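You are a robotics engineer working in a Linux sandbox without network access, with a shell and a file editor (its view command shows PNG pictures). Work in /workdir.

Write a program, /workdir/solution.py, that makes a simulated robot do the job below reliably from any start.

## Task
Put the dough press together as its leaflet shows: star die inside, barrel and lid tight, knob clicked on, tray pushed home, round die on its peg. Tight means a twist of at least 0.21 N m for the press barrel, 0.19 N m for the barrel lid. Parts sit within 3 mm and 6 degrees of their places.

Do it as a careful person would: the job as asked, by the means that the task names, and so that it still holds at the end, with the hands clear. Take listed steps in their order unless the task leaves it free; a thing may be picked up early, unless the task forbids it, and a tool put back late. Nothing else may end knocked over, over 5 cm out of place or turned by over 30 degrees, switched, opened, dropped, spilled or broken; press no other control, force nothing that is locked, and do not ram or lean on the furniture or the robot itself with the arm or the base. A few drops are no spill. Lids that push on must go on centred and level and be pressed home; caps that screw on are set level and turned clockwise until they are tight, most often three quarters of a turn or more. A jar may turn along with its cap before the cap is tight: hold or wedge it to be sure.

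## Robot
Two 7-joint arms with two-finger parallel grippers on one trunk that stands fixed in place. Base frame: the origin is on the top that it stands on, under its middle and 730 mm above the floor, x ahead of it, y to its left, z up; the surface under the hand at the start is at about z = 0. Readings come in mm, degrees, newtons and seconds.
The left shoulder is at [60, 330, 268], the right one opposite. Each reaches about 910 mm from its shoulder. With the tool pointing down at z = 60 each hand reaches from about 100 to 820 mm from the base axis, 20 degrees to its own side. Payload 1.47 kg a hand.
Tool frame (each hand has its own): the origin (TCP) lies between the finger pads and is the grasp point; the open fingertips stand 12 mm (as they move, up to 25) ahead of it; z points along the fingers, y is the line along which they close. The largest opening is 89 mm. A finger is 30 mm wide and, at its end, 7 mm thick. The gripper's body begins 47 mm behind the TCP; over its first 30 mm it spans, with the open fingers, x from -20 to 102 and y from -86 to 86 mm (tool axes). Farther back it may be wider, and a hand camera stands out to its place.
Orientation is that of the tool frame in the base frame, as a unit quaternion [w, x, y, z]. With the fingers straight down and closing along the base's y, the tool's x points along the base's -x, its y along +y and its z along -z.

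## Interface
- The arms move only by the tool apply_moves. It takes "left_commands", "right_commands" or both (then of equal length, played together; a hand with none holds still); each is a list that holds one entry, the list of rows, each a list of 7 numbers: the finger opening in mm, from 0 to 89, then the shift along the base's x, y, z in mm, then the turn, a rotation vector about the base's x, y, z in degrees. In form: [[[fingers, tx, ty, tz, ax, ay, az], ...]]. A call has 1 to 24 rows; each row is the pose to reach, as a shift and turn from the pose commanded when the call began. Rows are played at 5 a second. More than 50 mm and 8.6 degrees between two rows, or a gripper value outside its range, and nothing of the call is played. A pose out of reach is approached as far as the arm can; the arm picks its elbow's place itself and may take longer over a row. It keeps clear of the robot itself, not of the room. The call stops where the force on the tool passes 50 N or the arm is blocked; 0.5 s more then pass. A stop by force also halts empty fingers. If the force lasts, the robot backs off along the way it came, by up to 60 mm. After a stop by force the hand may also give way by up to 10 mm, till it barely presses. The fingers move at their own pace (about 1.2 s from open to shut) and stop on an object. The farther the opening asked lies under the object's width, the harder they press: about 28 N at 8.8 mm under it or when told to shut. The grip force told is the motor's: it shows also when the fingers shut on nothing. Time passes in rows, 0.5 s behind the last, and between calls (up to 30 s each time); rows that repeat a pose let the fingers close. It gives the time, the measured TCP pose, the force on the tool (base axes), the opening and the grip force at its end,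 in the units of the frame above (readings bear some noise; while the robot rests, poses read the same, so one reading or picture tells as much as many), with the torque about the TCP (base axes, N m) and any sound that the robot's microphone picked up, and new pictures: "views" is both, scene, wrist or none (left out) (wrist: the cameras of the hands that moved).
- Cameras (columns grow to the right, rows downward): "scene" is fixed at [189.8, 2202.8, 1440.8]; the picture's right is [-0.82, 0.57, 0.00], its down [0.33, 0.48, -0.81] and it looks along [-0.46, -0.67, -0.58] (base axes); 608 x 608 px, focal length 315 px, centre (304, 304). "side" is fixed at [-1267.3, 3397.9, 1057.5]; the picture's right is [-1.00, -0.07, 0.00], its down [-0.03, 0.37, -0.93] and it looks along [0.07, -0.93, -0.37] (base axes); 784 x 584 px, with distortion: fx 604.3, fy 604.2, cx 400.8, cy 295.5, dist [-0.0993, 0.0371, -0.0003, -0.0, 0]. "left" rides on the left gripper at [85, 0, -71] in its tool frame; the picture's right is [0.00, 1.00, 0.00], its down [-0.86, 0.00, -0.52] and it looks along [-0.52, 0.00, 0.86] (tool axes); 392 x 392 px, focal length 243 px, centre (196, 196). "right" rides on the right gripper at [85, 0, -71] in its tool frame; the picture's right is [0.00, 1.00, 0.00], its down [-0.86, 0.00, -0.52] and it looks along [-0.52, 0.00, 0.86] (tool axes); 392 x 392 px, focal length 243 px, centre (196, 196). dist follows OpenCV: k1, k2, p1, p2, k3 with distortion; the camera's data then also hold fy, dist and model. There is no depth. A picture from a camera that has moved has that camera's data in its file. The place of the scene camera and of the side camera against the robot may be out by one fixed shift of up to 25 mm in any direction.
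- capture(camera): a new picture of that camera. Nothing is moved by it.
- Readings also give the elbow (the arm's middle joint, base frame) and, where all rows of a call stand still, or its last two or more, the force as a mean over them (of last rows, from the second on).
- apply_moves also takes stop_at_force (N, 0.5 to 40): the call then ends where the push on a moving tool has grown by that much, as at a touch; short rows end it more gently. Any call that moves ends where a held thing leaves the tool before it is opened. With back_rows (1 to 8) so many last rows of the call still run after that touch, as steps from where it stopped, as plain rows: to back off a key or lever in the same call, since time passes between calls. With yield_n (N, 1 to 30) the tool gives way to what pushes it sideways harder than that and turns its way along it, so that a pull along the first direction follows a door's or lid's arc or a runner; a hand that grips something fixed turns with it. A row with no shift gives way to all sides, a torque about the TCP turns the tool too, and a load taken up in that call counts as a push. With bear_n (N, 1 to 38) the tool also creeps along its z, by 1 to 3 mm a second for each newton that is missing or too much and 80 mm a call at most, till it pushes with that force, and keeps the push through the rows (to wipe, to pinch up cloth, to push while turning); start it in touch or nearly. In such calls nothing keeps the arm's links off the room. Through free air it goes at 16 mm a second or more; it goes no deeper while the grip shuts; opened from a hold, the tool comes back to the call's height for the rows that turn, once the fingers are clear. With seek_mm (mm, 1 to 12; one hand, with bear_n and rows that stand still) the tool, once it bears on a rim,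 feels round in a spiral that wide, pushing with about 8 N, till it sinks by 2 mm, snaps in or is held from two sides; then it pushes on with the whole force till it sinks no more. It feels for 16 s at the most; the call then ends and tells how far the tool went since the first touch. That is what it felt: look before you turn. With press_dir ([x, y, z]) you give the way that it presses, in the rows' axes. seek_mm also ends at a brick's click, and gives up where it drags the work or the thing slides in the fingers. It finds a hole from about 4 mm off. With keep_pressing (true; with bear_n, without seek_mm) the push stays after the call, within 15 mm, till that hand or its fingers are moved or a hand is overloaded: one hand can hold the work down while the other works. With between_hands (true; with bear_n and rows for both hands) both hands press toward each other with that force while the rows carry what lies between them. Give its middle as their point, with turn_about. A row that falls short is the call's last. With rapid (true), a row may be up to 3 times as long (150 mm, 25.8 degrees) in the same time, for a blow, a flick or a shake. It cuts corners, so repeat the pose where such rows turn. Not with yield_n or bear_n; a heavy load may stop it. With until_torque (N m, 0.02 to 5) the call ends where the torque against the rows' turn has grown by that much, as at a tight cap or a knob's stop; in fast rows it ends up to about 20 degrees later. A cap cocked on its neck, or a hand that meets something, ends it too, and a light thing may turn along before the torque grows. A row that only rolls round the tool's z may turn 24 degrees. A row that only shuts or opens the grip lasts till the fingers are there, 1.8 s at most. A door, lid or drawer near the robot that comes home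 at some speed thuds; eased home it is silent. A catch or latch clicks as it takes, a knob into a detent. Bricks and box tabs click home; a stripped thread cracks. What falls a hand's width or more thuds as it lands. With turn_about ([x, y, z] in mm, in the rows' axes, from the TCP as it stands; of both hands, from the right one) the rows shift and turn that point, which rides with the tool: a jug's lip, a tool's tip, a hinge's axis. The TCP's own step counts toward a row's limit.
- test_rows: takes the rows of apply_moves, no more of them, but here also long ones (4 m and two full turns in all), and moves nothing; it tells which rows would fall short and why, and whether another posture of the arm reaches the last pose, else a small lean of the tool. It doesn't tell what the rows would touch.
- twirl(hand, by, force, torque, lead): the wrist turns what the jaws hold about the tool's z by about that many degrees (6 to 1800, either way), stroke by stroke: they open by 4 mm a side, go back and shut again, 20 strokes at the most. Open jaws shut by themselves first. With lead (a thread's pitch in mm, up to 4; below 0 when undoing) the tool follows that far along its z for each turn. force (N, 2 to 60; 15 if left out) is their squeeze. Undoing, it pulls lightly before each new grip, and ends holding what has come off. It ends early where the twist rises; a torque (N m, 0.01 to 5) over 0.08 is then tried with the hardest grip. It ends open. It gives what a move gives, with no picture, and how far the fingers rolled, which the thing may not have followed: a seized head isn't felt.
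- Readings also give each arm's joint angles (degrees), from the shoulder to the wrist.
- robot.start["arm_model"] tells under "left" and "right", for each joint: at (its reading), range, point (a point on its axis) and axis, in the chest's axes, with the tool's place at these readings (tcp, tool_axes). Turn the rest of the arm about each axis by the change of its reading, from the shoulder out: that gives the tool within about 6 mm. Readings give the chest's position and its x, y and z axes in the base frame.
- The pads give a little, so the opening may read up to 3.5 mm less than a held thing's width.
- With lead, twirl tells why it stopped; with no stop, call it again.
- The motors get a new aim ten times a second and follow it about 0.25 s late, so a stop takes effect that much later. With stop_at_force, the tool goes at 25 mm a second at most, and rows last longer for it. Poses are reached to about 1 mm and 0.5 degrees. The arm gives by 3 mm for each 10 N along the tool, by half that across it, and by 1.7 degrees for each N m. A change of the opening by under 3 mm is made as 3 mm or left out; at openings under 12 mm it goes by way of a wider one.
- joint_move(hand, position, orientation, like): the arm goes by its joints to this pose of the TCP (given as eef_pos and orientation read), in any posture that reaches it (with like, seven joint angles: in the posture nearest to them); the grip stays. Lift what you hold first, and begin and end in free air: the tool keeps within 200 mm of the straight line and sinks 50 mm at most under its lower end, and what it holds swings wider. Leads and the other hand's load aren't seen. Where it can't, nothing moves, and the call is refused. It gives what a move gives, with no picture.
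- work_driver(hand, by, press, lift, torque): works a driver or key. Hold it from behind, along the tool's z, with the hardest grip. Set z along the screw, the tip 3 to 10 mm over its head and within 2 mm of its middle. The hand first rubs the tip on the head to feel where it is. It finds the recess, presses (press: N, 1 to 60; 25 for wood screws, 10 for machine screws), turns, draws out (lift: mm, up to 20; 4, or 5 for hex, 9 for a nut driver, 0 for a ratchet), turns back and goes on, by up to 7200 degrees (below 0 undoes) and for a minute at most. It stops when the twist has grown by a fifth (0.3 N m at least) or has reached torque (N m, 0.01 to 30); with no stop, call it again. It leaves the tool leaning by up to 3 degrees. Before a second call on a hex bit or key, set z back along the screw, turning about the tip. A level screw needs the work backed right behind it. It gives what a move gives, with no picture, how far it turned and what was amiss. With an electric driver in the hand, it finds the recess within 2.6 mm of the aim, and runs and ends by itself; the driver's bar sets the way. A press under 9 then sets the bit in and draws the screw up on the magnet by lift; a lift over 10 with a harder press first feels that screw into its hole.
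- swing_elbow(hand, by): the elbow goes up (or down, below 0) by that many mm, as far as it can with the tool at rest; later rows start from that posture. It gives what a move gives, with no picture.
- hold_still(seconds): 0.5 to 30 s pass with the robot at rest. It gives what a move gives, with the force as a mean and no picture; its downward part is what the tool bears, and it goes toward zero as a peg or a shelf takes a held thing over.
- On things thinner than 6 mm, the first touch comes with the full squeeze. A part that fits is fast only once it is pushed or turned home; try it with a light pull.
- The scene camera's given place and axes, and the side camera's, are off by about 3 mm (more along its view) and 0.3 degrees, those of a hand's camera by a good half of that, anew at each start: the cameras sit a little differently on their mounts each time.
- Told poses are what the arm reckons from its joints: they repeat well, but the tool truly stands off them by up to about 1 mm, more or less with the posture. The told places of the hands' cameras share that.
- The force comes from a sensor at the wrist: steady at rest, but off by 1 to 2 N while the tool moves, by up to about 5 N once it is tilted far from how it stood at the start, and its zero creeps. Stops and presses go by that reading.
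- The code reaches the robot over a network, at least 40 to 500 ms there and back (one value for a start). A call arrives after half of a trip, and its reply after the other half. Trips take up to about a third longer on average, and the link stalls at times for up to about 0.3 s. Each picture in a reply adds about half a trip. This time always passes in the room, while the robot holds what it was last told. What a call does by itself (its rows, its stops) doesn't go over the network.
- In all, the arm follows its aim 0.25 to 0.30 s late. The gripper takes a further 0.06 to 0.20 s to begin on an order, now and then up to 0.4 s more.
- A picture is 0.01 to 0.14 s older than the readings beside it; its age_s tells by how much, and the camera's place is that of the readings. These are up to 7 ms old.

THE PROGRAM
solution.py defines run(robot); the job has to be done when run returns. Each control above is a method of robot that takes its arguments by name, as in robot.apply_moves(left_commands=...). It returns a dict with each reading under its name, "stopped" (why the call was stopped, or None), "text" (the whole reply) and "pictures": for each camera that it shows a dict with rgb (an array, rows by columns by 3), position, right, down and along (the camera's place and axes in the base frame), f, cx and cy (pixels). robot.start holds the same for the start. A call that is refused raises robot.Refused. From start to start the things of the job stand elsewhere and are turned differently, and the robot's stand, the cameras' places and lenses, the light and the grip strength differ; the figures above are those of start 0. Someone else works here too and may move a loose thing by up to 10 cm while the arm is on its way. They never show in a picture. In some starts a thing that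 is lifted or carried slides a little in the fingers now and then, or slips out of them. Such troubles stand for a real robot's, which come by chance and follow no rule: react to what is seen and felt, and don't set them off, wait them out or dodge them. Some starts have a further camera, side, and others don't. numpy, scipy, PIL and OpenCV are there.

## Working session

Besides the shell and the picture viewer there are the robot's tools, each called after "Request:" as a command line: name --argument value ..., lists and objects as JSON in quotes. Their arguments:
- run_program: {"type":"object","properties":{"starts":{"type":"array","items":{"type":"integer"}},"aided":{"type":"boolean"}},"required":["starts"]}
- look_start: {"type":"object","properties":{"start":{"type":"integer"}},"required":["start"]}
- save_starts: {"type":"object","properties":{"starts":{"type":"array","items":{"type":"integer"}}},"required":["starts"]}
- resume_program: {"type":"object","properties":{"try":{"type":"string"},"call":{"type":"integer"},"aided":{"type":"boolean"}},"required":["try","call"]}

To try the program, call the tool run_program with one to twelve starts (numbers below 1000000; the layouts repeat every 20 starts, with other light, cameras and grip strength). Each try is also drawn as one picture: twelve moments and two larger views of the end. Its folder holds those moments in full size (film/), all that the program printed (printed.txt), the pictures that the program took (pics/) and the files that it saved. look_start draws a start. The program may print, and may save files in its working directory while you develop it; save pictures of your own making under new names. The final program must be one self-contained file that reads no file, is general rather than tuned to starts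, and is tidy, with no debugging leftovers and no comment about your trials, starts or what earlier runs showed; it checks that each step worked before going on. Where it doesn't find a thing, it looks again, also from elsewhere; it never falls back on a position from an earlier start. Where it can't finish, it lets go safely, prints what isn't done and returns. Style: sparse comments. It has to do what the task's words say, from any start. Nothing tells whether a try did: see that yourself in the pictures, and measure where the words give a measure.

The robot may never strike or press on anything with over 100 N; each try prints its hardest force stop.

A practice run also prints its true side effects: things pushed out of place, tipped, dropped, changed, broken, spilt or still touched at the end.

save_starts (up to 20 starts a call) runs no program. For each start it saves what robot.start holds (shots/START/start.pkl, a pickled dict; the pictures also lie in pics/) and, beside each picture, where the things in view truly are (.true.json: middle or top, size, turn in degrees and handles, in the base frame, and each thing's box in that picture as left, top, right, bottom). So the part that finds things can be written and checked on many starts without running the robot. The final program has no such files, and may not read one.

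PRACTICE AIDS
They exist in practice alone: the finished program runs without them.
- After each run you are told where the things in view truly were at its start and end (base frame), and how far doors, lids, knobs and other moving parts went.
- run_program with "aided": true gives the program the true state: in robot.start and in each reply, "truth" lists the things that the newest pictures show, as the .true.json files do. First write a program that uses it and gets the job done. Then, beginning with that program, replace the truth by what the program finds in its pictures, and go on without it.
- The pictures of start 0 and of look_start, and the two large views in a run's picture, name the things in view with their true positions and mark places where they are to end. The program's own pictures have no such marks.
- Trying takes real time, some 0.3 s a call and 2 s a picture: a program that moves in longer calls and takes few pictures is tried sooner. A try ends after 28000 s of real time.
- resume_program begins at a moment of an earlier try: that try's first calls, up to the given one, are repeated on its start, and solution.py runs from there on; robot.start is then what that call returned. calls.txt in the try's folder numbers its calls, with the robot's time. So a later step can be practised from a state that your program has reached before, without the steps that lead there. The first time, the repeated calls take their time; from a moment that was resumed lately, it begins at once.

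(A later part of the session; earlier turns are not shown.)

```bash
cd /workdir/dev && cat p5*.py p6*.py
```

```text
# Finding things

def nudge(values):
    return Pose(np.asarray(values[:3], float), Rotation.from_rotvec(np.radians(values[3:6])).as_matrix())


def part_misfit(view, outline, part, pose):
    """A flat part's side may be too dark to show, so its outline may lie anywhere across that side."""
    whole = view.misfit(outline, part.at(pose))
    if part.face is None:
        return whole
    face = pose.at(part.face if pose.R[2, 2] > 0 else 2 * part.middle - part.face)
    face = view.misfit(outline, [face])
    return np.where(whole > 0, whole, np.where(face < 0, face, 0.1 * whole))


def blob_misfit(sights, part, pose):
    """Misfit of the outlines in (view, blob) pairs; where another colour borders one, it may hide the part."""
    misfits = []
    for view, blob in sights:
        some = slice(None, None, max(1, len(blob.outline) // 80))
        misfit = part_misfit(view, blob.outline[some], part, pose) - 0.2
        misfits.append(np.where(blob.beside[some] & (misfit < 0), 0.3 * misfit, misfit))
    return np.concatenate(misfits)


def bare_share(view, part, pose):
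    """How much of the part's silhouette lacks its colour."""
    shown = view.paint(part.at(pose)) & ~view.blind
    lacking = shown & ~view.mask(part.colour)
    return (lacking.sum() - 0.5 * (lacking & view.coloured).sum() + 1) / (shown.sum() + 1)


def fit_pose(sights, part, guess, freedoms):
    """Fit the first so many of x, y, yaw, z and the two tilts. Returns the pose and its misfit in mm."""
    middle = guess.at(part.middle)

    def moved(values):
        x, y, yaw, z, roll, pitch = np.r_[values, np.zeros(6 - freedoms)]
        return nudge([*(middle + [x, y, z]), roll, pitch, yaw]) * guess.shifted(-middle)

    fit = least_squares(lambda x: np.r_[blob_misfit(sights, part, moved(x)), 0.03 * x], np.zeros(freedoms),
                        loss="soft_l1", f_scale=0.5, max_nfev=25, method="dogbox")
    pose = moved(fit.x)
    error = np.sqrt(np.minimum(fit.fun[:-freedoms] ** 2, 36).mean()) * np.mean([v.scale(middle) for v, _ in sights])
    return pose, error + 10 * max(0.0, np.mean([bare_share(v, part, pose) for v, _ in sights]) - 0.4)


def fit_resting(sights, name, rest, middle, freedoms):
    """Fit the part in this resting pose, turned any way about the vertical."""
    part = PARTS[name]
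    yaws = range(0, 360, 20) if name == TRAY or 1 < rest.tilt < 179 else [0]
    guesses = [upright(*middle[:2], yaw, middle[2] - rest.at(part.middle)[2]) * rest for yaw in yaws]
    costs = np.array([np.abs(blob_misfit(sights, part, guess)).mean() for guess in guesses])
    best = int(np.argmin(costs))
    tries = {best, (best + len(yaws) // 2) % len(yaws)}
    return min((fit_pose(sights, part, guesses[k], freedoms) for k in tries), key=lambda fit: fit[1])


def crossing(sights):
    """The point nearest to the lines of sight to these blobs, and how far they miss it."""
    across = [np.eye(3) - np.outer(*[view.ray(blob.centre)] * 2) for view, blob in sights]
    eyes = [view.camera.p for view, _ in sights]
    point = np.linalg.solve(sum(across) + 1e-6 * np.eye(3), sum(a @ eye for a, eye in zip(across, eyes)))
    return point, max(norm(a @ (point - eye)) for a, eye in zip(across, eyes))


def right_way_up(views, part, pose):
    """A lid, knob or tray has the same outline both ways up; tell them by whether the face in view is the open one."""
    flipped = pose * Pose(2 * part.middle, turn(Y, 180))
    outward = np.sign(part.cavity[0, 0, 2] - 1)
    facing = [(outward * p.R[:, 2] @ (view.camera.p - p.p) / norm(view.camera.p - p.p), view, p, q)
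              for view in views for p, q in ((pose, flipped), (flipped, pose))]
    facing.sort(key=lambda f: -f[0])
    contrasts = []
    for cosine, view, open_up, _ in facing:
        if cosine > facing[0][0] - 0.15 and open_up is facing[0][2]:
            pixels = view.project(open_up.at(part.cavity))
            value = map_coordinates(view.value, [pixels[..., 1], pixels[..., 0]], order=1, mode="nearest")
            contrasts.append(np.median(1 - value.min(1) / np.maximum(value.max(1), 1)))
    return facing[0][2] if np.median(contrasts) > 0.16 else facing[0][3]


def fit_anywhere(sights, name, hunches=()):
    """The pose of a part that may lie any way up and on anything, from two views or more; and its misfit in mm."""
    part, middle = PARTS[name], crossing(sights)[0]
    fits = [fit_resting(sights, name, rest, middle, 4) for rest in resting_poses(name)]
    fits = sorted(fits + [fit_pose(sights, part, hunch, 4) for hunch in hunches], key=lambda fit: fit[1])
    askew = min((fit_pose(sights, part, pose, 6) for pose, _ in fits[:3]), key=lambda fit: fit[1])
    level = askew[1] > 0.7 * fits[0][1] - 0.1 or norm(askew[0].R[2] - fits[0][0].R[2]) < 0.08
    pose, error = fits[0] if level else askew
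    if part.cavity is not None:
        pose = fit_pose(sights, part, right_way_up([view for view, _ in sights], part, pose), 4 if level else 6)[0]
    elif part.height < 15 and pose.tilt > 90:
        pose = pose * Pose(2 * part.middle, turn(Y, 180))
    lowest = np.vstack(part.at(pose))[:, 2].min()
    return pose.shifted(-lowest * Z * (abs(lowest) < 2.5)), error


def fit_slide(view, part, guess):
    """How far a held part hangs below its guessed pose, or None where the view doesn't show it there."""
    points = np.vstack([np.empty((0, 2))] + [blob.outline[::2] for blob in view.blobs(part.colour)])
    if len(points) < 30:
        return None
    slides = np.arange(-12.0, 15.0, 0.5)
    hits = np.array([np.exp(-(part_misfit(view, points, part, guess.shifted(-s * Z)) / 1.5) ** 2).sum() for s in slides])
    weights = np.maximum(hits - 0.7 * hits.max() - 0.3 * np.median(hits), 0) * (np.abs(slides - slides[hits.argmax()]) < 3)
    slide = weights @ slides / max(weights.sum(), 1e-9)
    return slide if hits.max() > 12 and bare_share(view, part, guess.shifted(-slide * Z)) < 0.55 else None


def stand_blob(view):
    blobs = [b for b in view.blobs("blue") if len(b.outline) > 150 and b.area * (view.camera.p[2] / view.f) ** 2 > 14000]
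    return max(blobs, key=lambda b: b.area, default=None)


def fit_stand(view, guess=None):
    """The stand's pose as this view shows it, or None."""
    blob = stand_blob(view)
    if blob is None:
        return None
    if guess is None:
        guess = upright(*(view.on_level(blob.centre, 40)[:2] + [10, 30]))
    outline = blob.outline[::2]
    x = np.r_[guess.p[:2], heading(guess.R[:, 0]), 0, 0]
    for loss in ("soft_l1", "cauchy"):
        fit = least_squares(lambda x: np.r_[view.misfit(outline, [upright(*x[:4]).at(p) for p in STAND]) - x[4],
                                            x[3] / 2, x[4]], x, loss=loss, f_scale=0.5, max_nfev=30)
        x = fit.x
    return upright(*x[:4]) if np.mean(np.abs(fit.fun) < 0.8) > 0.6 else None


def calibrate(views, stand):
    """From several views of the stand: its pose, and how each camera truly sits on its hand."""
    outlines = [stand_blob(view).outline[::3] for _, view in views]

    def misfit(x):
        fixes = dict(zip(HANDS, x[3:17].reshape(2, 7)))
        residuals = [f / [2, 2, 4, 0.2, 0.2, 0.2, 1.0] * 0.3 for f in fixes.values()] + [x[17:] * 0.3 / 0.4]
        for (hand, view), outline, play in zip(views, outlines, x[17:].reshape(-1, 3)):
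            pieces = [upright(*x[:3]).at(p) + play for p in STAND]
            residuals.append(0.3 * (view.misfit(outline, pieces, view.told * nudge(fixes[hand])) - fixes[hand][6]))
        return np.concatenate(residuals)

    x = np.r_[stand.p[:2], heading(stand.R[:, 0]), np.zeros(14 + 3 * len(views))]
    x = least_squares(misfit, x, loss="soft_l1", f_scale=0.3, max_nfev=15).x
    return upright(*x[:3]), {hand: nudge(f) for hand, f in zip(HANDS, x[3:17].reshape(2, 7))}


def fit_leaflet(view, stand):
    """The leaflet's pose, from the blue plan printed near its foot, and the misfit in mm."""
    best = None, np.inf
    for blob in view.blobs("blue"):
        spot = view.on_level(blob.centre, 45)
        if blob.hidden > 0.15 or blob.area < 250 or not 100 < spot[0] - stand.p[0] < 300:
            continue
        outline = blob.outline[cv2.convexHull(blob.outline.astype(np.float32), returnPoints=False)[:, 0]]
        fit = least_squares(lambda x: view.misfit(outline, [upright(*x).at(LEAFLET_PLAN)]), spot[:2] + [-26, 100],
                            loss="soft_l1")
        error = np.abs(fit.fun).mean() * norm(spot - view.camera.p) / view.f
        if error < min(best[1], 4):
            best = upright(*fit.x), error
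    return best


# Looking round, picking up and setting down

YAWS = np.arange(-180.0, 180.0, 15.0)
# Height of the fingertips over a part's foot when it is held from above
TIPS_AT = {"star die": 4.5, "press barrel": 62.0, "plunger": 92.0, "barrel lid": 3.0, "palm knob": 4.0,
           "round die": 2.5}
# Places to look at, from the stand, and the hand that looks
SURVEY = [("left", -30, 270), ("right", -50, -300), ("left", -170, 60), ("right", -170, -150), ("left", 130, 250),
          ("right", 100, -200), ("left", -180, 280), ("right", -150, -400), ("left", 110, 0), ("right", 60, -430)]


def tilt(pose):
    return float(np.degrees(np.arccos(np.clip(pose.R[2, 2], -1, 1))))


def from_above(name):
    """Grasps of an upright round part: tool poses in the part's frame."""
    height = TIPS_AT[name] + tip_reach(PARTS[name].width)
    return [Pose(height * Z, turn(Z, yaw) @ DOWN) for yaw in YAWS]


def middle(name):
    return PARTS[name].height / 2 * Z


def leaning_grasps(name, pose, leans):
    """Grasps of a part as it rests in this pose, in its own frame. On a lying part the tool leans toward its top."""
    part = PARTS[name]
    if tilt(pose) > 45:
        sides = [(heading(pose.R[:, 2]), (56 if name == "press barrel" else 70) * Z)]
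    elif name == "catch tray":
        sides = [(heading(pose.R[:, 0]), middle(name) + x * X) for x in (0, 30, -30)]
    else:
        sides = [(yaw, (TIPS_AT[name] + 14) * Z) for yaw in YAWS[:12:2]]
    grasps = []
    for (yaw, spot), lean, roll in itertools.product(sides, leans, (0, 180)):
        R = turn(Z, yaw) @ turn(Y, lean) @ DOWN @ turn(Z, roll)
        tips = pose.at(spot) + 15 * R[:, 2]
        tips = tips - R[:, 2] * max(0, 2.5 + 15 * abs(np.sin(np.radians(lean))) - tips[2]) / -R[2, 2]
        grasps.append(pose.inverse() * Pose(tips - tip_reach(part.width) * R[:, 2], R))
    return grasps


class Hands(Mover):
    def __init__(self, robot):
        super().__init__(robot, Bench())
        self.fitted = set()
        self.doubt = {}
        self.first_sight = {}
        self.lost_at = {}

    def look_at(self, hand, target, distance, yaws=YAWS, tilts=(0, 15, 30)):
        poses = []
        for yaw, lean in itertools.product(yaws, tilts):
            R = turn(Z, yaw) @ turn(Y, lean) @ DOWN
            aim = R @ turn(Y, 9) @ CAMERA_ALONG
            poses.append(Pose(np.asarray(target, float) - distance * aim - R @ CAMERA_AT, R))
        things, table = self.tool_gap(poses, self.tool_balls(hand))
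        slant = np.tile(30.0 - np.array(tilts), len(yaws))
        _, q, cost = self.cheapest(hand, [[t] for t in poses], 100 * ((things < 25) | (table < CRUISE - 10)) + slant / 30)
        if cost >= 100:
            return None
        self.travel(hand, q)
        return self.look(hand)

    def sightings(self, view, name):
        """Where this view shows the part on the table, each with a measure of doubt."""
        found, stand = [], self.bench.stand
        for blob in view.blobs(PARTS[name].colour):
            spot = view.on_level(blob.centre, 10)
            sight = np.linspace(view.camera.p, spot, 40)
            if blob.hidden > 0.45 or len(blob.outline) < 20 or norm(spot - view.camera.p) > 800 \
                    or self.bench.leaflet is not None and self.bench.leaflet_distance(sight).min() < -6 \
                    or spot[1] - stand.p[1] > 540 or spot[0] - stand.p[0] > 370:
                continue
            pose, error = fit_on_table(view, blob, name)
            if error < 2.2:
                found.append((error + 6 * blob.hidden + norm(pose.p - view.camera.p) / 200, pose))
        return sorted(found, key=lambda f: f[0])

    def note(self, view):
        """Bring the loose parts up to date from this view; returns the names seen."""
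        held = {load[0] for load in self.load.values() if load}
        seen = set()
        for name in set(PARTS) - self.fitted - held:
            for doubt, pose in self.sightings(view, name)[:1]:
                old = self.bench.parts.get(name)
                if old is None or doubt < self.doubt[name] + 0.5 or norm(old.p - pose.p) > 15 and doubt < 4.5:
                    self.bench.parts[name], self.doubt[name] = pose, doubt
                seen.add(name)
        return seen

    def find_stand(self):
        spots = [("left", 350, 60), ("right", 330, -120), ("left", 300, 220), ("right", 330, -260)]
        views = itertools.chain((self.look(hand) for hand in HANDS),
                                (self.look_at(hand, [x, y, 0], 430) for hand, x, y in spots))
        for view in views:
            blob = view and stand_blob(view)
            stand = fit_stand(view) if blob and blob.hidden < 0.4 else None
            if stand is not None and abs(stand.p[2]) < 12:
                return upright(*stand.p[:2], heading(stand.R[:, 0]))
        raise Trouble("the stand was not found")

    def survey(self):
        bench = self.bench
        bench.stand = self.find_stand()
        views = []
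        for hand in ("right", "left"):
            self.grip(hand, 89)
            outward = heading(bench.stand.p - self.arms[hand].foot)
            for yaw in sorted((60, 180, 300), key=lambda a: a * self.arms[hand].inward):
                view = self.look_at(hand, bench.stand.at([-15, -35, 30]), 300, outward + yaw + np.array([-20, 0, 20]), (0, 15))
                if view and fit_stand(view, bench.stand):
                    views.append((hand, view))
        if any(sum(h == hand for h, _ in views) < 2 for hand in HANDS):
            raise Trouble("the stand could not be seen from enough sides")
        bench.stand, self.fix = calibrate(views, bench.stand)
        for hand, view in views:
            view.camera = view.told * self.fix[hand]
        bench.leaflet = min((fit_leaflet(view, bench.stand) for _, view in views), key=lambda f: f[1])[0]
        for y in (-60, -160, 40):
            view = bench.leaflet is None and self.look_at("left", bench.stand.at([150, y, 40]), 380, tilts=(0, 15))
            if view:
                bench.leaflet = fit_leaflet(view, bench.stand)[0]
        for _, view in views:
            self.note(view)
        self.search(set(PARTS))

    def search(self, names):
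        """Look round the table till these parts are all seen well."""
        spots = [self.lost_at.pop(name) for name in names if name in self.lost_at]
        for hand, spot in spots + [(hand, self.bench.stand.at([x, y, 0])) for hand, x, y in SURVEY]:
            if all(name in self.bench.parts and self.doubt[name] < 4.5 for name in names):
                return
            view = self.look_at(hand, spot, 430)
            if view:
                self.note(view)

    def grasp_costs(self, hand, poses, opening, skip=()):
        """For tool poses at the table: the posture over each, and the cost of going down to it."""
        balls = hand_balls(opening)
        things, table = self.tool_gap(poses, balls, skip)
        lifts = np.maximum(CRUISE + 5 - table, 45)
        for share in (0.1, 0.25, 0.5, 0.75, 1):
            way = [pose.shifted(share * lift * Z) for pose, lift in zip(poses, lifts)]
            things = np.minimum(things, self.tool_gap(way, balls, skip)[0])
        q, cost = self.postures(hand, list(zip(way, poses)))
        cost += np.maximum(0, 30 - things) ** 2 / 40 + 100 * ((things < 1.5) | (table < 0.5))
        return q, cost + np.abs(q - self.joints(hand)).max(1) / 150

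    def still_there(self, hand, name):
        """Look again; whether the part is about where it was."""
        before = self.bench.parts[name]
        self.doubt[name] += 2
        if name not in self.note(self.look(hand)):
            self.lost_at[name] = hand, self.bench.parts.pop(name).p * [1, 1, 0]
            return False
        now = self.bench.parts[name]
        if tilt(now) < 5 and tilt(before) < 5:
            period = 180 if name == "catch tray" else 1e-3
            swing = wrap(heading(now.R[:, 0]) - heading(before.R[:, 0]), period)
            now = self.bench.parts[name] = Pose(now.p, turn(Z, swing) @ before.R)
        return norm(now.p - before.p) < 10 and norm(rotvec(now.R @ before.R.T)) < 10

    def choose(self, name, grasps, opening, afterwards):
        """The cheapest hand, grasp and posture over it; afterwards(hand, grasp) is the cost of what follows."""
        options = []
        for hand in HANDS:
            q, cost = self.grasp_costs(hand, [self.bench.parts[name] * g for g in grasps], opening, (name,))
            options += zip(cost, itertools.repeat(hand), grasps, q)
        best, least = None, 100
        for cost, hand, grasp, q in sorted(options, key=lambda o: o[0]):
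            if cost > least - 1.5:
                break
            cost += afterwards(hand, grasp)
            if cost < least:
                best, least = (hand, grasp, q), cost
        if best is None:
            raise Awkward(f"no way to take the {name}")
        return best

    def pick(self, name, grasps, afterwards):
        """Take the part by one of these grasps. Returns the hand, or None where it has to be looked for anew."""
        part, parts = PARTS[name], self.bench.parts
        opening = part.width + 18 if part.width > 20 else 40
        hand, grasp, q = self.choose(name, grasps, opening, afterwards)
        self.grip(hand, opening)
        self.travel(hand, q)
        if not self.still_there(hand, name):
            return None
        self.go(hand, (parts[name] * grasp).shifted(55 * Z))
        if not self.still_there(hand, name):
            return None
        goal = parts[name] * grasp
        self.go(hand, goal.shifted(50 * Z))
        if self.line(hand, goal, step=5, stop_at_force=8) or norm(self.pose(hand).p - goal.p) > 3:
            self.go(hand, goal.shifted(60 * Z))
            return None
        self.grip(hand, max(part.width - 14, 0))
        if abs(self.width(hand) - part.width + 1.5) > 4:
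            self.grip(hand, opening)
            return None
        held = self.pose(hand).inverse() * parts.pop(name)
        self.load[hand] = name, Pose(held.p * [1, 0, 1], held.R)
        self.first_sight[hand] = self.seen_in_hand(hand), self.load[hand][1]
        self.rise(hand)
        return hand

    def seen_in_hand(self, hand):
        name, held = self.load[hand]
        view = self.look(hand)
        pose = fit_near([view], name, view.tool * held, view.tool, np.array([4, 1, 4, 0.5, 8, 0.5]))
        return pose and view.tool.inverse() * pose

    def check_hold(self, hand):
        """See whether the part has slid in the fingers since it was taken, and allow for it."""
        name, _ = self.load[hand]
        (first, held), seen = self.first_sight[hand], self.seen_in_hand(hand)
        if abs(self.width(hand) - PARTS[name].width + 1.5) > 4:
            raise Trouble(f"the {name} slipped out")
        if first is not None and seen is not None:
            slide = seen * first.inverse()
            print("SLIDE", name, (slide * held).p - held.p, rotvec(slide.R), "first", first.p - held.p, rotvec(first.R @ held.R.T))
            if norm((slide * held).p - held.p) > 100:
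                self.load[hand] = name, slide * held

    def let_go(self, hand, by=14):
        self.grip(hand, min(self.width(hand) + by, 89))
        self.load[hand] = None

    def free_spots(self, hand, name):
        """Clear places on the table that this arm reaches with ease."""
        bench, arm = self.bench, self.arms[hand]
        spots = np.array([(x, y, 0) for x in range(160, 601, 40) for y in range(-520, 441, 40)], float)
        room = np.min([np.minimum(bench.room_distance(spots + z * Z), bench.clutter_distance(spots + z * Z, (name,)))
                       for z in (10, 60)], 0)
        cost = np.abs(norm(spots - arm.foot) - 400) + norm(spots - bench.stand.p) / 3 + 4 * np.maximum(0, 120 - room) \
            + 1000 * (room < 70)
        return spots[np.argsort(cost)[:12:2]]

    def set_down_plan(self, hand, name, grasp, rest, then=()):
        """The best place to set the part down in this resting pose, and to take it again by one of the grasps in then.

        Returns its pose, a posture over it, and the cost."""
        places = [upright(*spot[:2], yaw) * rest for spot in self.free_spots(hand, name) for yaw in YAWS[::2]]
        opening = min(PARTS[name].width + 22, 89)
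        q, cost = self.grasp_costs(hand, [place * grasp for place in places], opening, (name,))
        cost += np.arange(len(places)) // 12 / 4
        if then:
            cost += np.min([self.grasp_costs(hand, [place * g for place in places], opening, (name,))[1] for g in then], 0)
        best = int(np.argmin(cost))
        return places[best], q[best], cost[best]

    def set_down(self, hand, rest, then=()):
        name, held = self.load[hand]
        place, q, cost = self.set_down_plan(hand, name, held.inverse(), rest, then)
        if cost >= 100:
            raise Trouble(f"no place to set the {name} down")
        self.travel(hand, q)
        self.check_hold(hand)
        goal = place * self.load[hand][1].inverse()
        self.go(hand, goal.shifted(20 * Z))
        self.line(hand, goal.shifted(-8 * Z), step=2, stop_at_force=4)
        self.let_go(hand, 22)
        self.bench.parts[name], self.doubt[name] = place, 3.0
        now = self.aim[hand]
        self.go(hand, now.shifted(-55 * now.R[:, 2] + 10 * Z))

    def move(self, name, grasps, rest, then=()):
        """Take the part by one of these grasps and set it on a free spot in this resting pose."""
        hand = self.pick(name, grasps, lambda hand, grasp: self.set_down_plan(hand, name, grasp, rest)[2])
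        if hand:
            self.set_down(hand, rest, then)

    def clear_out(self, name, then):
        """Move a part that is awkwardly placed to where one of the grasps in then will do."""
        pose = self.bench.parts[name]
        self.move(name, leaning_grasps(name, pose, (0, 12, -12, 22, -22, 35, -35)), pose.shifted(-pose.at(middle(name)) * [1, 1, 0]), then)

    def stand_up(self, name):
        """Take a lying part at a slant and set it on its foot."""
        grasps = leaning_grasps(name, self.bench.parts[name], (15, 30, 45, 55))
        try:
            self.move(name, grasps, upright(0, 0))
        except Awkward:
            self.clear_out(name, grasps[2:6])
```

```bash
cd /workdir/dev && cat p7*.py dbg.py common.py feas.py rep.py x2.py t9.py
```

```text
# The job

# Where each part's foot ends up in the stand's frame
SEATS = {"star die": 84 * Z, "press barrel": 75 * Z, "plunger": 96 * Z, "barrel lid": 166 * Z, "palm knob": 209 * Z,
         "catch tray": np.array([-22.0, 0.0, PLATE_TOP]), "round die": PEG + PLATE_TOP * Z}
# Heights of a round part's foot where it first meets the press, and where it rests before it is turned or pressed
ENTRY = {"star die": NECK_TOP, "press barrel": 96, "plunger": 180, "barrel lid": 221, "palm knob": 221, "round die": PEG_TOP}
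RESTS = {"star die": 84, "press barrel": 80.5, "plunger": 96, "barrel lid": 171.5, "palm knob": 210.5, "round die": PLATE_TOP}
STILL = [np.zeros(6)] * 3


def tray_grasps():
    """Across the tray near one end, the tool leaning back and the fingertips above the rails."""
    grasps = []
    for end, lean in itertools.product((0, 180), (20, 30, 40)):
        R = turn(Y, -lean) @ DOWN
        tips = np.array([-36.0, 0.0, 11 + 15 * np.sin(np.radians(lean))])
        grasps.append(upright(0, 0, end) * Pose(tips - tip_reach(PARTS["catch tray"].width) * R[:, 2], R))
    return grasps


class Job(Hands):
    def seat(self, name, yaw=0.0):
        return self.bench.stand * upright(*SEATS[name][:2], yaw, SEATS[name][2])

    def foot(self, hand):
        return self.bench.stand.inverse() * self.pose(hand) * self.load[hand][1]

    def seating_plan(self, hand, name, grasp):
        """The best turn for bringing a part to its seat: its pose there, a posture to begin from, and the cost."""
        if name == "catch tray":
            seat = self.seat(name, 0 if grasp.p[0] < 0 else 180)
            home = seat * grasp
            out = home.shifted(-110 * self.bench.stand.R[:, 0])
            return (seat, *self.cheapest(hand, [[out.shifted(CRUISE * Z), out, home]])[1:])
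        seats = [self.seat(name, yaw) for yaw in YAWS]
        poses = [seat * grasp for seat in seats]
        lift = max(ENTRY[name] + 45, CRUISE + 5) - SEATS[name][2]
        balls = hand_balls(PARTS[name].width + 14)
        things = self.tool_gap(poses, balls[balls[:, 2] < -15], (name,))[0]
        best, q, cost = self.cheapest(hand, [[pose.shifted(lift * Z), pose] for pose in poses],
                                      np.maximum(0, 30 - things) ** 2 / 40)
        return seats[best], q, cost

    def fetch(self, name):
        """Find the part, stand it up if it lies, take it and bring it over the press. Returns the hand and the seat."""
        grasps = tray_grasps() if name == "catch tray" else from_above(name)
        for _ in range(8):
            self.search({name})
            if name not in self.bench.parts:
                raise Trouble(f"the {name} was not found")
            if tilt(self.bench.parts[name]) > 20:
                self.stand_up(name)
                continue
            try:
                hand = self.pick(name, grasps, lambda hand, grasp: self.seating_plan(hand, name, grasp)[2])
            except Awkward:
                self.clear_out(name, grasps[::3])
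                continue
            if hand:
                seat, q, cost = self.seating_plan(hand, name, self.load[hand][1].inverse())
                if cost >= 100:
                    raise Trouble(f"no way to set the {name} in place")
                self.travel(hand, q)
                return hand, seat
        raise Trouble(f"the {name} could not be taken")

    def lower(self, name):
        """Fetch a round part and lower it till it rests where it should."""
        hand, seat = self.fetch(name)
        for height in (45, 10):
            self.go(hand, (seat * self.load[hand][1].inverse()).shifted((ENTRY[name] + height - seat.p[2]) * Z))
            self.check_hold(hand)
        self.go(hand, (seat * self.load[hand][1].inverse()).shifted((ENTRY[name] + 6 - seat.p[2]) * Z))
        for _ in range(3):
            self.line(hand, self.aim[hand].shifted((RESTS[name] - 10 - self.foot(hand).p[2]) * Z), step=2, stop_at_force=5)
            print("FOOT", name, self.foot(hand).p, "rests", RESTS[name])
            self.check_hold(hand)
            if self.foot(hand).p[2] < RESTS[name] + 1.5:
                return hand
            self.play(hand, STILL, bear_n=8, seek_mm=4)
            self.go(hand, self.aim[hand].shifted(2 * Z))
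        raise Trouble(f"the {name} did not go down into its place")

    def leave(self, hand, name):
        self.let_go(hand)
        self.bench.parts[name] = self.seat(name)
        self.fitted.add(name)
        self.go(hand, self.aim[hand].shifted(-60 * self.aim[hand].R[:, 2]))
        self.look(hand)
        print("SEEN", name, TRUTH.get(name))

    def drop_in(self, name):
        self.leave(self.lower(name), name)

    def screw_on(self, name):
        hand = self.lower(name)
        self.call("twirl", hand=hand, by=1200, force=15, torque=0.35, lead=3)
        self.aimed(hand)
        print("FOOT", name, self.foot(hand).p)
        self.leave(hand, name)

    def click_on(self, name):
        hand = self.lower(name)
        self.leave(hand, name)
        self.grip(hand, 0)
        top = Pose(self.seat(name).at((PARTS[name].height + tip_reach(0)) * Z), self.aim[hand].R)
        self.go(hand, top.shifted(8 * Z))
        self.line(hand, top.shifted(-5 * Z), step=1.5, stop_at_force=4)
        print("FOOT before", self.pose(hand).p - top.p)
        self.line(hand, top.shifted(-35 * Z), step=1.5, stop_at_force=33)
        self.go(hand, top.shifted(8 * Z))
        self.line(hand, top.shifted(-5 * Z), step=1.5, stop_at_force=4)
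        print("FOOT after", self.pose(hand).p - top.p)
        self.go(hand, top.shifted(40 * Z))
        self.look(hand)

    def slide_in(self, name):
        hand, seat = self.fetch(name)
        way = self.bench.stand.R[:, 0]
        for height in (60, 18):
            self.go(hand, (seat * self.load[hand][1].inverse()).shifted(-110 * way + height * Z))
            self.check_hold(hand)
        self.line(hand, self.aim[hand].shifted(-26 * Z), step=2, stop_at_force=3)
        print("FOOT", name, self.foot(hand).p)
        self.go(hand, self.aim[hand].shifted(1.0 * Z))
        self.line(hand, self.aim[hand].shifted(122 * way), step=3, stop_at_force=8)
        print("FOOT", name, self.foot(hand).p)
        self.check_hold(hand)
        self.leave(hand, name)

    def recover(self):
        for hand in HANDS:
            if self.load[hand] is None:
                continue
            name = self.load[hand][0]
            self.call("hold_still", seconds=2.0)
            self.look(hand)
            if abs(self.width(hand) - PARTS[name].width + 1.5) > 4:
                self.load[hand] = None
                self.lost_at[name] = hand, self.pose(hand).p * [1, 1, 0]
                self.grip(hand, 89)
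            else:
                self.go(hand, self.aim[hand].shifted(max(ENTRY.get(name, 0) + 45 - self.foot(hand).p[2], 0) * Z))
                self.set_down(hand, upright(0, 0))

    def attempt(self, step, name):
        for left in (3, 2, 1, 0):
            try:
                return step(name)
            except Trouble as trouble:
                print("TROUBLE", trouble)
                self.recover()
                if not left or "not found" in str(trouble):
                    raise


def run(robot):
    job = Job(robot)
    job.survey()
    print("stand", job.bench.stand.p, heading(job.bench.stand.R[:, 0]))
    for step, name in [(job.drop_in, "star die"), (job.screw_on, "press barrel"), (job.drop_in, "plunger"),
                       (job.screw_on, "barrel lid"), (job.click_on, "palm knob"), (job.slide_in, "catch tray"),
                       (job.drop_in, "round die")]:
        job.attempt(step, name)


import pickle as _pk, time as _time
np.set_printoptions(suppress=True,linewidth=200,precision=1)
_print=print; _LOG=open('log.txt','w')
def print(*a,**k): _print(*a,file=_LOG,flush=True)
SHOTS=[]; TRUTH={}; NCALL=[0]
_call=Mover.call
def _logged(self,control,**a):
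    import sys
    f=sys._getframe(1); names=[]
    while f and len(names)<5 and f.f_code.co_name not in('run','<module>'):
        if f.f_code.co_name not in('play','<genexpr>','<lambda>','_look'): names.append(f.f_code.co_name)
        f=f.f_back
    where='<'.join(names)
    try: r=_call(self,control,**a)
    except Trouble as e:
        print('REFUSED',where,e); raise
    NCALL[0]+=1
    if r.get('truth'): TRUTH.update({o['name']:o for o in r['truth']})
    h=a.get('hand') or a.get('camera') or ('left' if 'left_commands' in a else 'right' if 'right_commands' in a else None)
    if control=='capture':
        SHOTS.append(dict(r['pictures'][h],hand=h,tag=where.replace('look<',''),pose=(self.pose(h).p,self.pose(h).R),st={k:v for k,v in self.state.items() if k not in('pictures','arm_model','text')},
          fix=self.fix[h] and (self.fix[h].p,self.fix[h].R),load=self.load[h] and (self.load[h][0],self.load[h][1].p,self.load[h][1].R),truth=r.get('truth'),call=NCALL[0],
          stand=self.bench.stand and (self.bench.stand.p,self.bench.stand.R),parts={n:(p.p,p.R) for n,p in self.bench.parts.items()}))
        note=''
        if self.load[h] and r.get('truth'):
            n=self.load[h][0]; T=self.pose(h); P=T*self.load[h][1]
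            for o in r['truth']:
                if o['name']==n: note=f" HELD {n} off(tool) {(np.array(o['centre'])-P.at([0,0,PARTS[n].height/2]))@T.R} tilt {o['tilt']} vs {tilt(P):.0f}"
        print(f'{NCALL[0]} shot{len(SHOTS)-1} {h} {where}'+note)
    elif control=='hold_still': pass
    elif h:
        known=('clock','left_','right_','chest','head pan','left joints','right joints','hardest press','stops so far')
        extra=[l for l in r['text'].split('\n') if not l.startswith(known)]
        opt={k:v for k,v in a.items() if k not in('hand','position','orientation','like') and 'commands' not in k}
        P=self.pose(h)
        print(f"{NCALL[0]} t{r['clock']} {h[0]} {where} {opt or ''} p{P.p} tilt{np.degrees(np.arccos(np.clip(-P.R[2,2],-1,1))):.1f} F{self.force(h)} M{r[h+'_moment']} w{self.width(h)}/{r[h+'_finger_force']} q{self.joints(h).round().astype(int).tolist()}"+(f" like-err{np.abs(self.joints(h)-a['like']).max():.0f}" if 'like' in a else '')+(' !! '+' | '.join(extra) if extra else ''))
    return r
Mover.call=_logged
def _save():
    _pk.dump(SHOTS,open('shots.pkl','wb'))
_run=run
def run(robot):
    t=_time.process_time()
    try: _run(robot)
    except Exception as e:
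        import traceback; print(traceback.format_exc()); _print('EXC',repr(e)[:150])
    finally:
        _save(); print('cpu',round(_time.process_time()-t),'calls',NCALL[0])
import pickle,json,sys,glob
from PIL import Image
for f in sorted(glob.glob('/workdir/dev/p[0-9]_*.py')): exec(compile(open(f).read(),f,'exec'))
np.set_printoptions(suppress=True,linewidth=200,precision=2)
def q2R(q): return Rotation.from_quat([q[1],q[2],q[3],q[0]]).as_matrix()
def startview(i,h):
    s=pickle.load(open(f'/workdir/shots/{i}/start.pkl','rb'))
    return View(s['pictures'][h],Pose(np.array(s[h+'_eef_pos']),q2R(s[h+'_orientation'])),89)
def shotview(s,g=None):
    if g is None: g=s['st'][s['hand']+'_grip_width'] if 'st' in s else 89
    return View(s,Pose(*s['pose']),g)
def overlay(v,pieces=(),pts=None,sc=3,crop=None):
    im=cv2.resize(np.clip(v.rgb,0,255).astype(np.uint8),None,fx=sc,fy=sc,interpolation=cv2.INTER_CUBIC)
    for p in pieces:
        h=cv2.convexHull(((v.project(p)+0.5)*sc-0.5).astype(np.float32))
        cv2.polylines(im,[np.round(h*8).astype(np.int32)],True,(255,255,255),1,cv2.LINE_AA,3)
    if pts is not None:
        for q in pts:
            x,y=np.round((q+0.5)*sc-0.5).astype(int)
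            if 0<=x<im.shape[1] and 0<=y<im.shape[0]: im[y,x]=(0,255,255)
    if crop is not None:
        c,w=crop; x,y=(np.array(c)*sc).astype(int); im=np.pad(im,((w,w),(w,w),(0,0)))[y+w//2:y+w//2+w,x+w//2:x+w//2+w]
    return im[::-1,::-1]
def tile(ims,cols,out):
    ims=list(ims); ims+= [np.zeros_like(ims[0])]*(-len(ims)%cols)
    Image.fromarray(np.vstack([np.hstack(ims[i:i+cols]) for i in range(0,len(ims),cols)])).save(out)
def load_shots(run):
    S=pickle.load(open(glob.glob(f'/workdir/runs/{run}*')[0]+'/shots.pkl','rb'))
    return S
def sview(s,S=None):
    v=shotview(s)
    f=s['fix'] or (S and next((t['fix'] for t in S if t['fix'] and t['hand']==s['hand']),None))
    if f: v.camera=v.told*Pose(*f)
    return v
def true_pose(o):
    n=o['name']; c=np.array(o['centre'],float)
    if o['tilt']==0: return upright(c[0],c[1],o['yaw']+90,round(c[2]-PARTS[n].height/2-0.01))
def things(s): return {o['name']:o for o in s['truth'] or []}
def middle(n): return PARTS[n].middle
def tilt(p): return p.tilt
exec(open('/workdir/dev/common.py').read())
import time
SH={0:(0,-100),3:(0,-200),6:(0,50),9:(-50,0),10:(-50,-50),11:(0,-100),12:(-100,0),13:(-50,50),14:(0,-100),15:(-50,50),16:(-50,-50)}
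def setup(i):
    class R: start=pickle.load(open(f'/workdir/shots/{i}/start.pkl','rb'))
    j=Job(R); T={}
    for f in glob.glob(f'/workdir/shots/{i}/pics/*.true.json'): T.update({o['name']:o for o in json.load(open(f))['things']})
    j.bench.stand=upright(*(np.array([370,30])+SH.get(i,(0,0))))
    c=T['dough press leaflet']['centre']; j.bench.leaflet=upright(c[0]-96.5,c[1])
    for n in PARTS:
        if n not in T: print('missing',n); continue
        o=T[n]; x,y,_=o['centre']
        j.bench.parts[n]=lying(x,y,o['yaw']-90) if o['tilt']>45 else upright(x,y,o['yaw']+90)
    return j
if __name__=='__main__':
  for i in map(int,sys.argv[1:]):
    j=setup(i); out=[]; t=time.time()
    for n in PARTS:
        if n not in j.bench.parts: continue
        op=PARTS[n].width+18 if PARTS[n].width>20 else 40; pose=j.bench.parts[n]
        if tilt(pose)>20: g=leaning_grasps(n,pose,(15,30,45,55)); aft=lambda h,x:j.set_down_plan(h,n,x,upright(0,0))[2]; then=g[2:6]
        else: g=tray_grasps() if n=='catch tray' else from_above(n); aft=lambda h,x:j.seating_plan(h,n,x)[2]; then=g[::3]
        def tr(g,aft):
            h,x,q=j.choose(n,g,op,aft); return h,x,f"{h[0]}{j.grasp_costs(h,[pose*x],op,(n,))[1][0]:.0f}+{aft(h,x):.0f}"
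        try: r=tr(g,aft)[2]
        except Awkward:
            rest=pose.shifted(-pose.at(middle(n))*[1,1,0])
            try: h,x,r=tr(leaning_grasps(n,pose,(0,12,-12,22,-22,35,-35)),lambda h,x:j.set_down_plan(h,n,x,rest)[2]); r='MOVE '+r+f" then{j.set_down_plan(h,n,x,rest,then)[2]:.0f}"
            except Awkward: r=f'FAIL{pose.p.round()}'
        out.append(n.split()[-1][:4]+':'+r); j.bench.parts[n]=j.seat(n)
    print(i,' '.join(out),f'{time.time()-t:.0f}s',flush=True)
import sys,glob,re,numpy as np
for d in sorted(glob.glob(f'/workdir/runs/{sys.argv[1]}*'),key=lambda d:int(d.split('start')[1])):
    print('==',d.split('/')[-1]); last=None; feet=[]
    for l in open(d+'/log.txt'):
        l=l.rstrip()
        m=re.search(r'^(\d+) shot(\d+) (\w+) (\S+) HELD (.*) off\(tool\) \[(.*)\] tilt (\d+) vs (\d+)',l)
        if m:
            o=np.array(m[6].split(),float)
            if np.abs(o).max()>2.2 or abs(int(m[7])-int(m[8]))>2: print('  held',m[1],'shot',m[2],m[4].split('<')[2:4],m[5],o,m[7],m[8])
        elif l.startswith('FOOT'):
            feet.append(l.split('[')[0].split()[-1][:4]+':'+l.split('[')[1].split(']')[0].split()[0 if 'tray' in l and float(l.split('[')[1].split()[0])>-60 else 2])
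        elif re.search('TROUBLE|REFUSED|Error|heard|out of reach|left the|seek',l) or ('stopped' in l and 'as much as was asked' not in l and 'rose to the torque' not in l):
            print('  ',re.sub(r' (q|M)\[[^]]*\]|: the force on the tool changed.*asked','',l)[:int(sys.argv[2]) if len(sys.argv)>2 else 230])
    print('  ',' '.join(feet))

def _run(robot):
    job=Job(robot); job.survey(); rng=np.random.default_rng(int(job.bench.stand.p[0]*1000)%9973)
    for n in ['barrel lid','palm knob','catch tray','star die','plunger','round die','press barrel']:
      try:
        for rep in range(2 if n in('barrel lid','palm knob','catch tray') else 1):
            job.search({n})
            if n not in job.bench.parts: break
            hand=job.pick(n,leaning_grasps(n,job.bench.parts[n],(0,12,-12,22,-22)),lambda h,g:0)
            if not hand: continue
            spot=job.free_spots(hand,n)[0]
            lean=rng.uniform(70,110)
            poses=[Pose(spot+Z*z,turn(Z,y)@turn(Y,lean)@DOWN) for y in YAWS for z in (190,)]
            th,tb=job.tool_gap(poses,job.tool_balls(hand))
            _,q,c=job.cheapest(hand,[[p] for p in poses],100*(th<25))
            job.travel(hand,q); job.grip(hand,89); job.load[hand]=None
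            job.call('hold_still',seconds=2.0)
            v=job.look_at(hand,spot,450); o=TRUTH[n]; print('DROPPED',n,lean,spot,o)
            c=np.array(o['centre'],float); job.bench.parts[n]=upright(c[0],c[1])
            for yaw in (0,120,240):
                job.look_at(hand,c,240,yaw+np.array([-40,-20,0,20,40]),(0,15))
            if TRUTH[n]['tilt']!=0: job.fitted.add(n); break
            del job.bench.parts[n]; job.lost_at[n]=hand,c
      except Trouble as e: print('TROUBLE',n,e)
exec(open('/workdir/dev/common.py').read())
import time
D=pickle.load(open('/workdir/dev/data.pkl','rb')); out={}
for s in D:
    if not s['load']: continue
    n,p,R=s['load']; o=things(s).get(n)
    if not o: continue
    T=Pose(*s['pose']); P=T*Pose(p,R); d=np.array(o['centre'])-P.at(middle(n))
    if norm(d)>15 or o['tilt']>170: continue
    v=sview(s); sl=fit_slide(v,PARTS[n],P)
    if '<pick' in s['tag'] : first=(sl,-d[2]); out.setdefault(n+' first',[]).append(sl if sl is not None else np.nan); continue
    if sl is None or first[0] is None: print('none',s['run'],s['k'],n); continue
    tr=-d[2]-first[1]; e=sl-first[0]-tr; out.setdefault(n,[]).append(e)
    if abs(e)>1.6 or abs(tr)>2.5: print(s['run'][4:],s['k'],n,s['tag'].split('<')[2],f'true {tr:.1f} est {sl-first[0]:.1f} first {first[0]:.1f}')
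for n,e in out.items(): e=np.array(e); print(n,len(e),np.isnan(e).sum(),f'{np.nanmean(e):.2f} {np.nanstd(e):.2f} {np.nanmax(np.abs(e)):.1f}')
```

```bash
cd /workdir && ls runs | tail -30; ls runs/010_*start14* ; sed -n 1,400p runs/010_*start14*/log.txt | sed -E 's/ q\[[^]]*\]//; s/ M\[[^]]*\]//; s/: the force on the tool changed.*asked//' | cut -c1-190 | sed -n 60,135p
```

```text
005_start1
006_start1
007_start1
008_start0
008_start1
009_start0
009_start2
009_start3
009_start4
009_start5
009_start6
009_start7
009_start8
010_start10
010_start11
010_start12
010_start13
010_start14
010_start15
010_start16
010_start17
010_start18
010_start19
010_start9
011_start1
012_start22
012_start24
012_start26
012_start27
012_start39
calls.txt
film
film.png
log.txt
pics
printed.txt
shots.pkl
solution.py
70 shot15 left look<seen_in_hand<check_hold<lower<drop_in HELD star die off(tool) [-1.4 -0.4 -0.4] tilt 2 vs 1
SLIDE star die [ 0.1  0.4 -0.5] [-0.  -2.7 -0. ] first [-3.5  0.7  3.1] [-0.  1.  0.]
71 t114.1 l grip<let_go<leave<drop_in<attempt  p[370.2 -68.3 112.7] tilt1.2 F[0.  0.1 0. ] w56.1/0.0
72 t115.7 l line<go<leave<drop_in<attempt  p[369.3 -67.  173.2] tilt1.3 F[-0.1  0.2  0.2] w56.5/0.2
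74 shot16 left look<leave<drop_in<attempt
SEEN star die {'name': 'star die', 'centre': [370.0, -69.0, 90.0], 'size': [43.0, 43.0, 12.0], 'yaw': 76.0, 'tilt': 0, 'foot_top_z': [84.0, 96.0]}
75 t119.4 l grip<pick<move<stand_up<fetch  p[369.2 -67.  172.8] tilt1.2 F[-0.1  0.   0.1] w65.1/0.0
76 t121.5 l follow<travel<pick<move<stand_up  p[ 369.9 -353.3  228.3] tilt44.9 F[ 0.1  0.8 -0.6] w65.1/0.0 like-err1
77 t122.6 l follow<travel<pick<move<stand_up  p[ 369.6 -352.5  177.9] tilt45.0 F[ 0.1  0.7 -0.8] w65.1/0.2 like-err1
79 shot17 left look<still_there<pick<move<stand_up
80 t126.0 l line<go<pick<move<stand_up  p[ 371.6 -353.2   87.7] tilt45.0 F[ 0.3  0.9 -0.3] w65.1/0.1
82 shot18 left look<still_there<pick<move<stand_up
83 t128.8 l line<go<pick<move<stand_up  p[ 371.6 -353.4   83.4] tilt44.9 F[ 0.   0.9 -0.3] w65.1/0.1
84 t131.7 l line<pick<move<stand_up<fetch {'stop_at_force': 8} p[ 371.5 -352.9   32.7] tilt44.9 F[ 0.5  0.6 -0.3] w65.1/0.0
85 t133.5 l grip<pick<move<stand_up<fetch  p[ 371.6 -353.1   32.7] tilt44.9 F[ 0.5  0.7 -0.2] w46.8/28.2
87 shot19 left look<seen_in_hand<pick<move<stand_up HELD press barrel off(tool) [-1.  -0.6 -0.7] tilt 95 vs 95
88 t137.4 l line<go<rise<pick<move  p[ 371.4 -353.   184.9] tilt44.9 F[ 0.   0.8 -0.8] w46.8/28.1
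89 t139.8 l follow<travel<set_down<move<stand_up  p[ 378.4 -289.7  252.1] tilt33.4 F[ 0.3  0.9 -1.1] w46.8/27.8 like-err0
90 t141.4 l follow<travel<set_down<move<stand_up  p[ 263.4 -207.3  319.9] tilt13.6 F[-0.1  0.1 -0.6] w46.8/28.1 like-err2
91 t142.8 l follow<travel<set_down<move<stand_up  p[163.7 -44.9 194.8] tilt50.0 F[-0.5 -0.2 -0.2] w46.8/28.0 like-err2
93 shot20 left look<seen_in_hand<check_hold<set_down<move HELD press barrel off(tool) [-0.4 -0.6 -0.9] tilt 1 vs 0
SLIDE press barrel [ 5.   0.6 -0.3] [-0.5 10.3  2.2] first [-0.3  0.6 -0.3] [-0.   0.8  0. ]
94 t146.5 l line<go<set_down<move<stand_up  p[163.3 -45.7  81. ] tilt50.0 F[-0.6 -0.3 -0.6] w46.8/27.2
95 t149.7 l line<set_down<move<stand_up<fetch {'stop_at_force': 4} p[162.9 -45.8  61.1] tilt50.1 F[-0.6 -0.3  1. ] w46.8/28.2 !! stopped in row 13 (left hand); the commanded pose now lies on
96 t151.4 l grip<let_go<set_down<move<stand_up  p[162.8 -45.8  61. ] tilt50.1 F[-0.4 -0.5  0.3] w68.9/0.1
97 t153.0 l line<go<set_down<move<stand_up  p[184.8 -82.1 105.8] tilt50.1 F[-0.8 -0.5  0.2] w68.9/0.1
98 t154.2 l grip<pick<fetch<lower<screw_on  p[184.6 -82.1 105.8] tilt50.1 F[-0.7 -0.4  0.3] w64.9/0.1
99 t156.0 l line<go<rise<travel<pick  p[184.6 -82.1 190.1] tilt50.0 F[-0.5 -0.3  0.1] w64.9/0.1
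100 t157.6 l follow<travel<pick<fetch<lower  p[173.  -70.9 182.8] tilt25.2 F[-0.3 -0.2  0.1] w64.9/0.1 like-err1
101 t159.2 l follow<travel<pick<fetch<lower  p[160.4 -39.7 174.1] tilt0.3 F[-0.2  0.   0.1] w64.9/0.1 like-err3
103 shot21 left look<still_there<pick<fetch<lower
104 t162.3 l line<go<pick<fetch<lower  p[160.  -42.  140.3] tilt0.1 F[-0.1  0.   0.2] w64.9/0.0
106 shot22 left look<still_there<pick<fetch<lower
107 t165.2 l line<go<pick<fetch<lower  p[160.1 -42.1 135.2] tilt0.1 F[-0.2  0.2  0.5] w64.9/0.1
108 t168.2 l line<pick<fetch<lower<screw_on {'stop_at_force': 8} p[159.9 -42.2  84.8] tilt0.1 F[-0.1  0.1  0.5] w64.9/0.0
109 t169.9 l grip<pick<fetch<lower<screw_on  p[159.9 -42.2  85. ] tilt0.1 F[0.1 0.3 0.5] w45.1/27.7
111 shot23 left look<seen_in_hand<pick<fetch<lower HELD press barrel off(tool) [ 0.2 -0.2 -0.5] tilt 0 vs 0
112 t173.9 l line<go<rise<pick<fetch  p[160.3 -41.5 238.4] tilt0.1 F[ 0.1  0.2 -0.6] w45.1/27.6
113 t175.5 l follow<travel<fetch<lower<screw_on  p[370.2 -71.1 239.6] tilt0.2 F[-0.1  0.1 -0.5] w45.1/27.8 like-err5
114 t176.7 l line<go<lower<screw_on<attempt  p[369.3 -71.6 226.4] tilt0.1 F[-0.1  0.2 -0.3] w45.1/28.0
116 shot24 left look<seen_in_hand<check_hold<lower<screw_on HELD press barrel off(tool) [-0.3 -0.5 -0.2] tilt 0 vs 0
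SLIDE press barrel [ 0.4 -0.1 -1.4] [-0.7 -2.4 -0. ] first [-0.6  1.1  3.8] [-0.7  4.1  0. ]
117 t179.6 l line<go<lower<screw_on<attempt  p[369.4 -72.2 190.9] tilt0.1 F[ 0.2  0.1 -0.5] w45.1/28.0
119 shot25 left look<seen_in_hand<check_hold<lower<screw_on HELD press barrel off(tool) [-0.3 -0.1 -0.6] tilt 0 vs 0
SLIDE press barrel [-0.3 -0.4  0.1] [ 0.1  0.1 -0. ] first [-0.6  1.1  3.8] [-0.7  4.1  0. ]
120 t182.4 l line<go<lower<screw_on<attempt  p[369.4 -72.1 187.1] tilt0.1 F[ 0.   0.2 -0.7] w45.1/27.4
121 t185.6 l line<lower<screw_on<attempt {'stop_at_force': 5} p[370.1 -70.1 165.9] tilt0.3 F[0.9 2.7 0.9] w45.1/28.2 !! stopped in row 12 (left hand); the commanded pose now lies on the row'
FOOT press barrel [ 0.6  1.9 80.9] rests 80.5
123 shot26 left look<seen_in_hand<check_hold<lower<screw_on HELD press barrel off(tool) [0.1 0.1 0.4] tilt 0 vs 0
SLIDE press barrel [-0.  -0.   0.4] [-0.2  0.4  0. ] first [-0.6  1.1  3.8] [-0.7  4.1  0. ]
124 t239.0 l screw_on<attempt {'by': 1200, 'force': 15, 'torque': 0.35, 'lead': 3} p[369.5 -70.5 159.8] tilt0.6 F[-0.1  0.  -0.2] w68.0/0.1 !! fingers rolled: 690.0 | strokes: 6 | stopped: t
FOOT press barrel [ 1.2  0.7 74.8]
125 t240.5 l grip<let_go<leave<screw_on<attempt  p[369.5 -70.5 159.8] tilt0.6 F[-0.2  0.2 -0.3] w81.9/0.1
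126 t242.0 l line<go<leave<screw_on<attempt  p[369.  -69.9 219.7] tilt0.6 F[ 0.   0.  -0.1] w81.9/0.0
128 shot27 left look<leave<screw_on<attempt
SEEN press barrel {'name': 'press barrel', 'centre': [370.0, -70.0, 127.0], 'size': [60.0, 60.0, 105.0], 'yaw': -55.0, 'tilt': 0, 'foot_top_z': [75.0, 180.0]}
129 t245.7 l grip<pick<fetch<lower<drop_in  p[368.9 -69.9 219.4] tilt0.6 F[ 0.   0.1 -0.1] w39.7/0.0
130 t247.1 l follow<travel<pick<fetch<lower  p[393.2 120.3 229.3] tilt0.5 F[-0.1  0.1  0. ] w39.7/0.0 like-err0
131 t248.3 l follow<travel<pick<fetch<lower  p[393.6 119.8 178.7] tilt0.3 F[-0.1  0.1  0.1] w39.7/0.1 like-err1
133 shot28 left look<still_there<pick<fetch<lower
134 t251.1 l line<go<pick<fetch<lower  p[393.7 121.3 172.3] tilt0.3 F[-0.1 -0.2  0.4] w39.7/0.0
136 shot29 left look<still_there<pick<fetch<lower
137 t253.8 l line<go<pick<fetch<lower  p[393.1 121.6 166.9] tilt0.3 F[-0.1 -0.2  0.1] w39.7/0.1
138 t256.7 l line<pick<fetch<lower<drop_in {'stop_at_force': 8} p[393.  121.6 117. ] tilt0.3 F[ 0.1 -0.2  0. ] w39.7/0.0
139 t258.7 l grip<pick<fetch<lower<drop_in  p[393.  121.6 117. ] tilt0.3 F[ 0.2 -0.4  0. ] w12.4/27.6
141 shot30 left look<seen_in_hand<pick<fetch<lower HELD plunger off(tool) [ 0.9 -0.4 -0.5] tilt 0 vs 0
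142 t262.6 l line<go<rise<pick<fetch  p[393.9 122.2 270.4] tilt0.3 F[ 0.1 -0.4 -0.5] w12.4/27.4
143 t265.1 l follow<travel<fetch<lower<drop_in  p[369.  -72.  341.7] tilt0.3 F[-0.3  0.1 -0.2] w12.4/28.1 like-err2
144 t267.0 l line<go<lower<drop_in<attempt  p[369.3 -71.5 342.2] tilt0.3 F[-0.1 -0.2 -0.4] w12.4/27.4
146 shot31 left look<seen_in_hand<check_hold<lower<drop_in HELD plunger off(tool) [ 1.  -0.5 -0.3] tilt 0 vs 0
SLIDE plunger [-0.   0.8  0.9] [-0.9 -1.7  0. ] first [-0.8 -0.7  2.2] [0.2 1.  0. ]
147 t270.0 l line<go<lower<drop_in<attempt  p[369.4 -71.8 307.5] tilt0.3 F[ 0.  -0.3 -0.3] w12.4/28.0
149 shot32 left look<seen_in_hand<check_hold<lower<drop_in HELD plunger off(tool) [ 0.9 -0.3 -0. ] tilt 0 vs 0
SLIDE plunger [0.1 0.1 0.2] [ 0.  -1.4 -0. ] first [-0.8 -0.7  2.2] [0.2 1.  0. ]
150 t272.8 l line<go<lower<drop_in<attempt  p[369.4 -71.8 303. ] tilt0.3 F[ 0.1 -0.3 -0.4] w12.4/28.1
151 t278.3 l line<lower<drop_in<attempt {'stop_at_force': 5} p[369.2 -71.9 257.4] tilt0.3 F[ 0.5  1.  -0.2] w12.4/27.5
```

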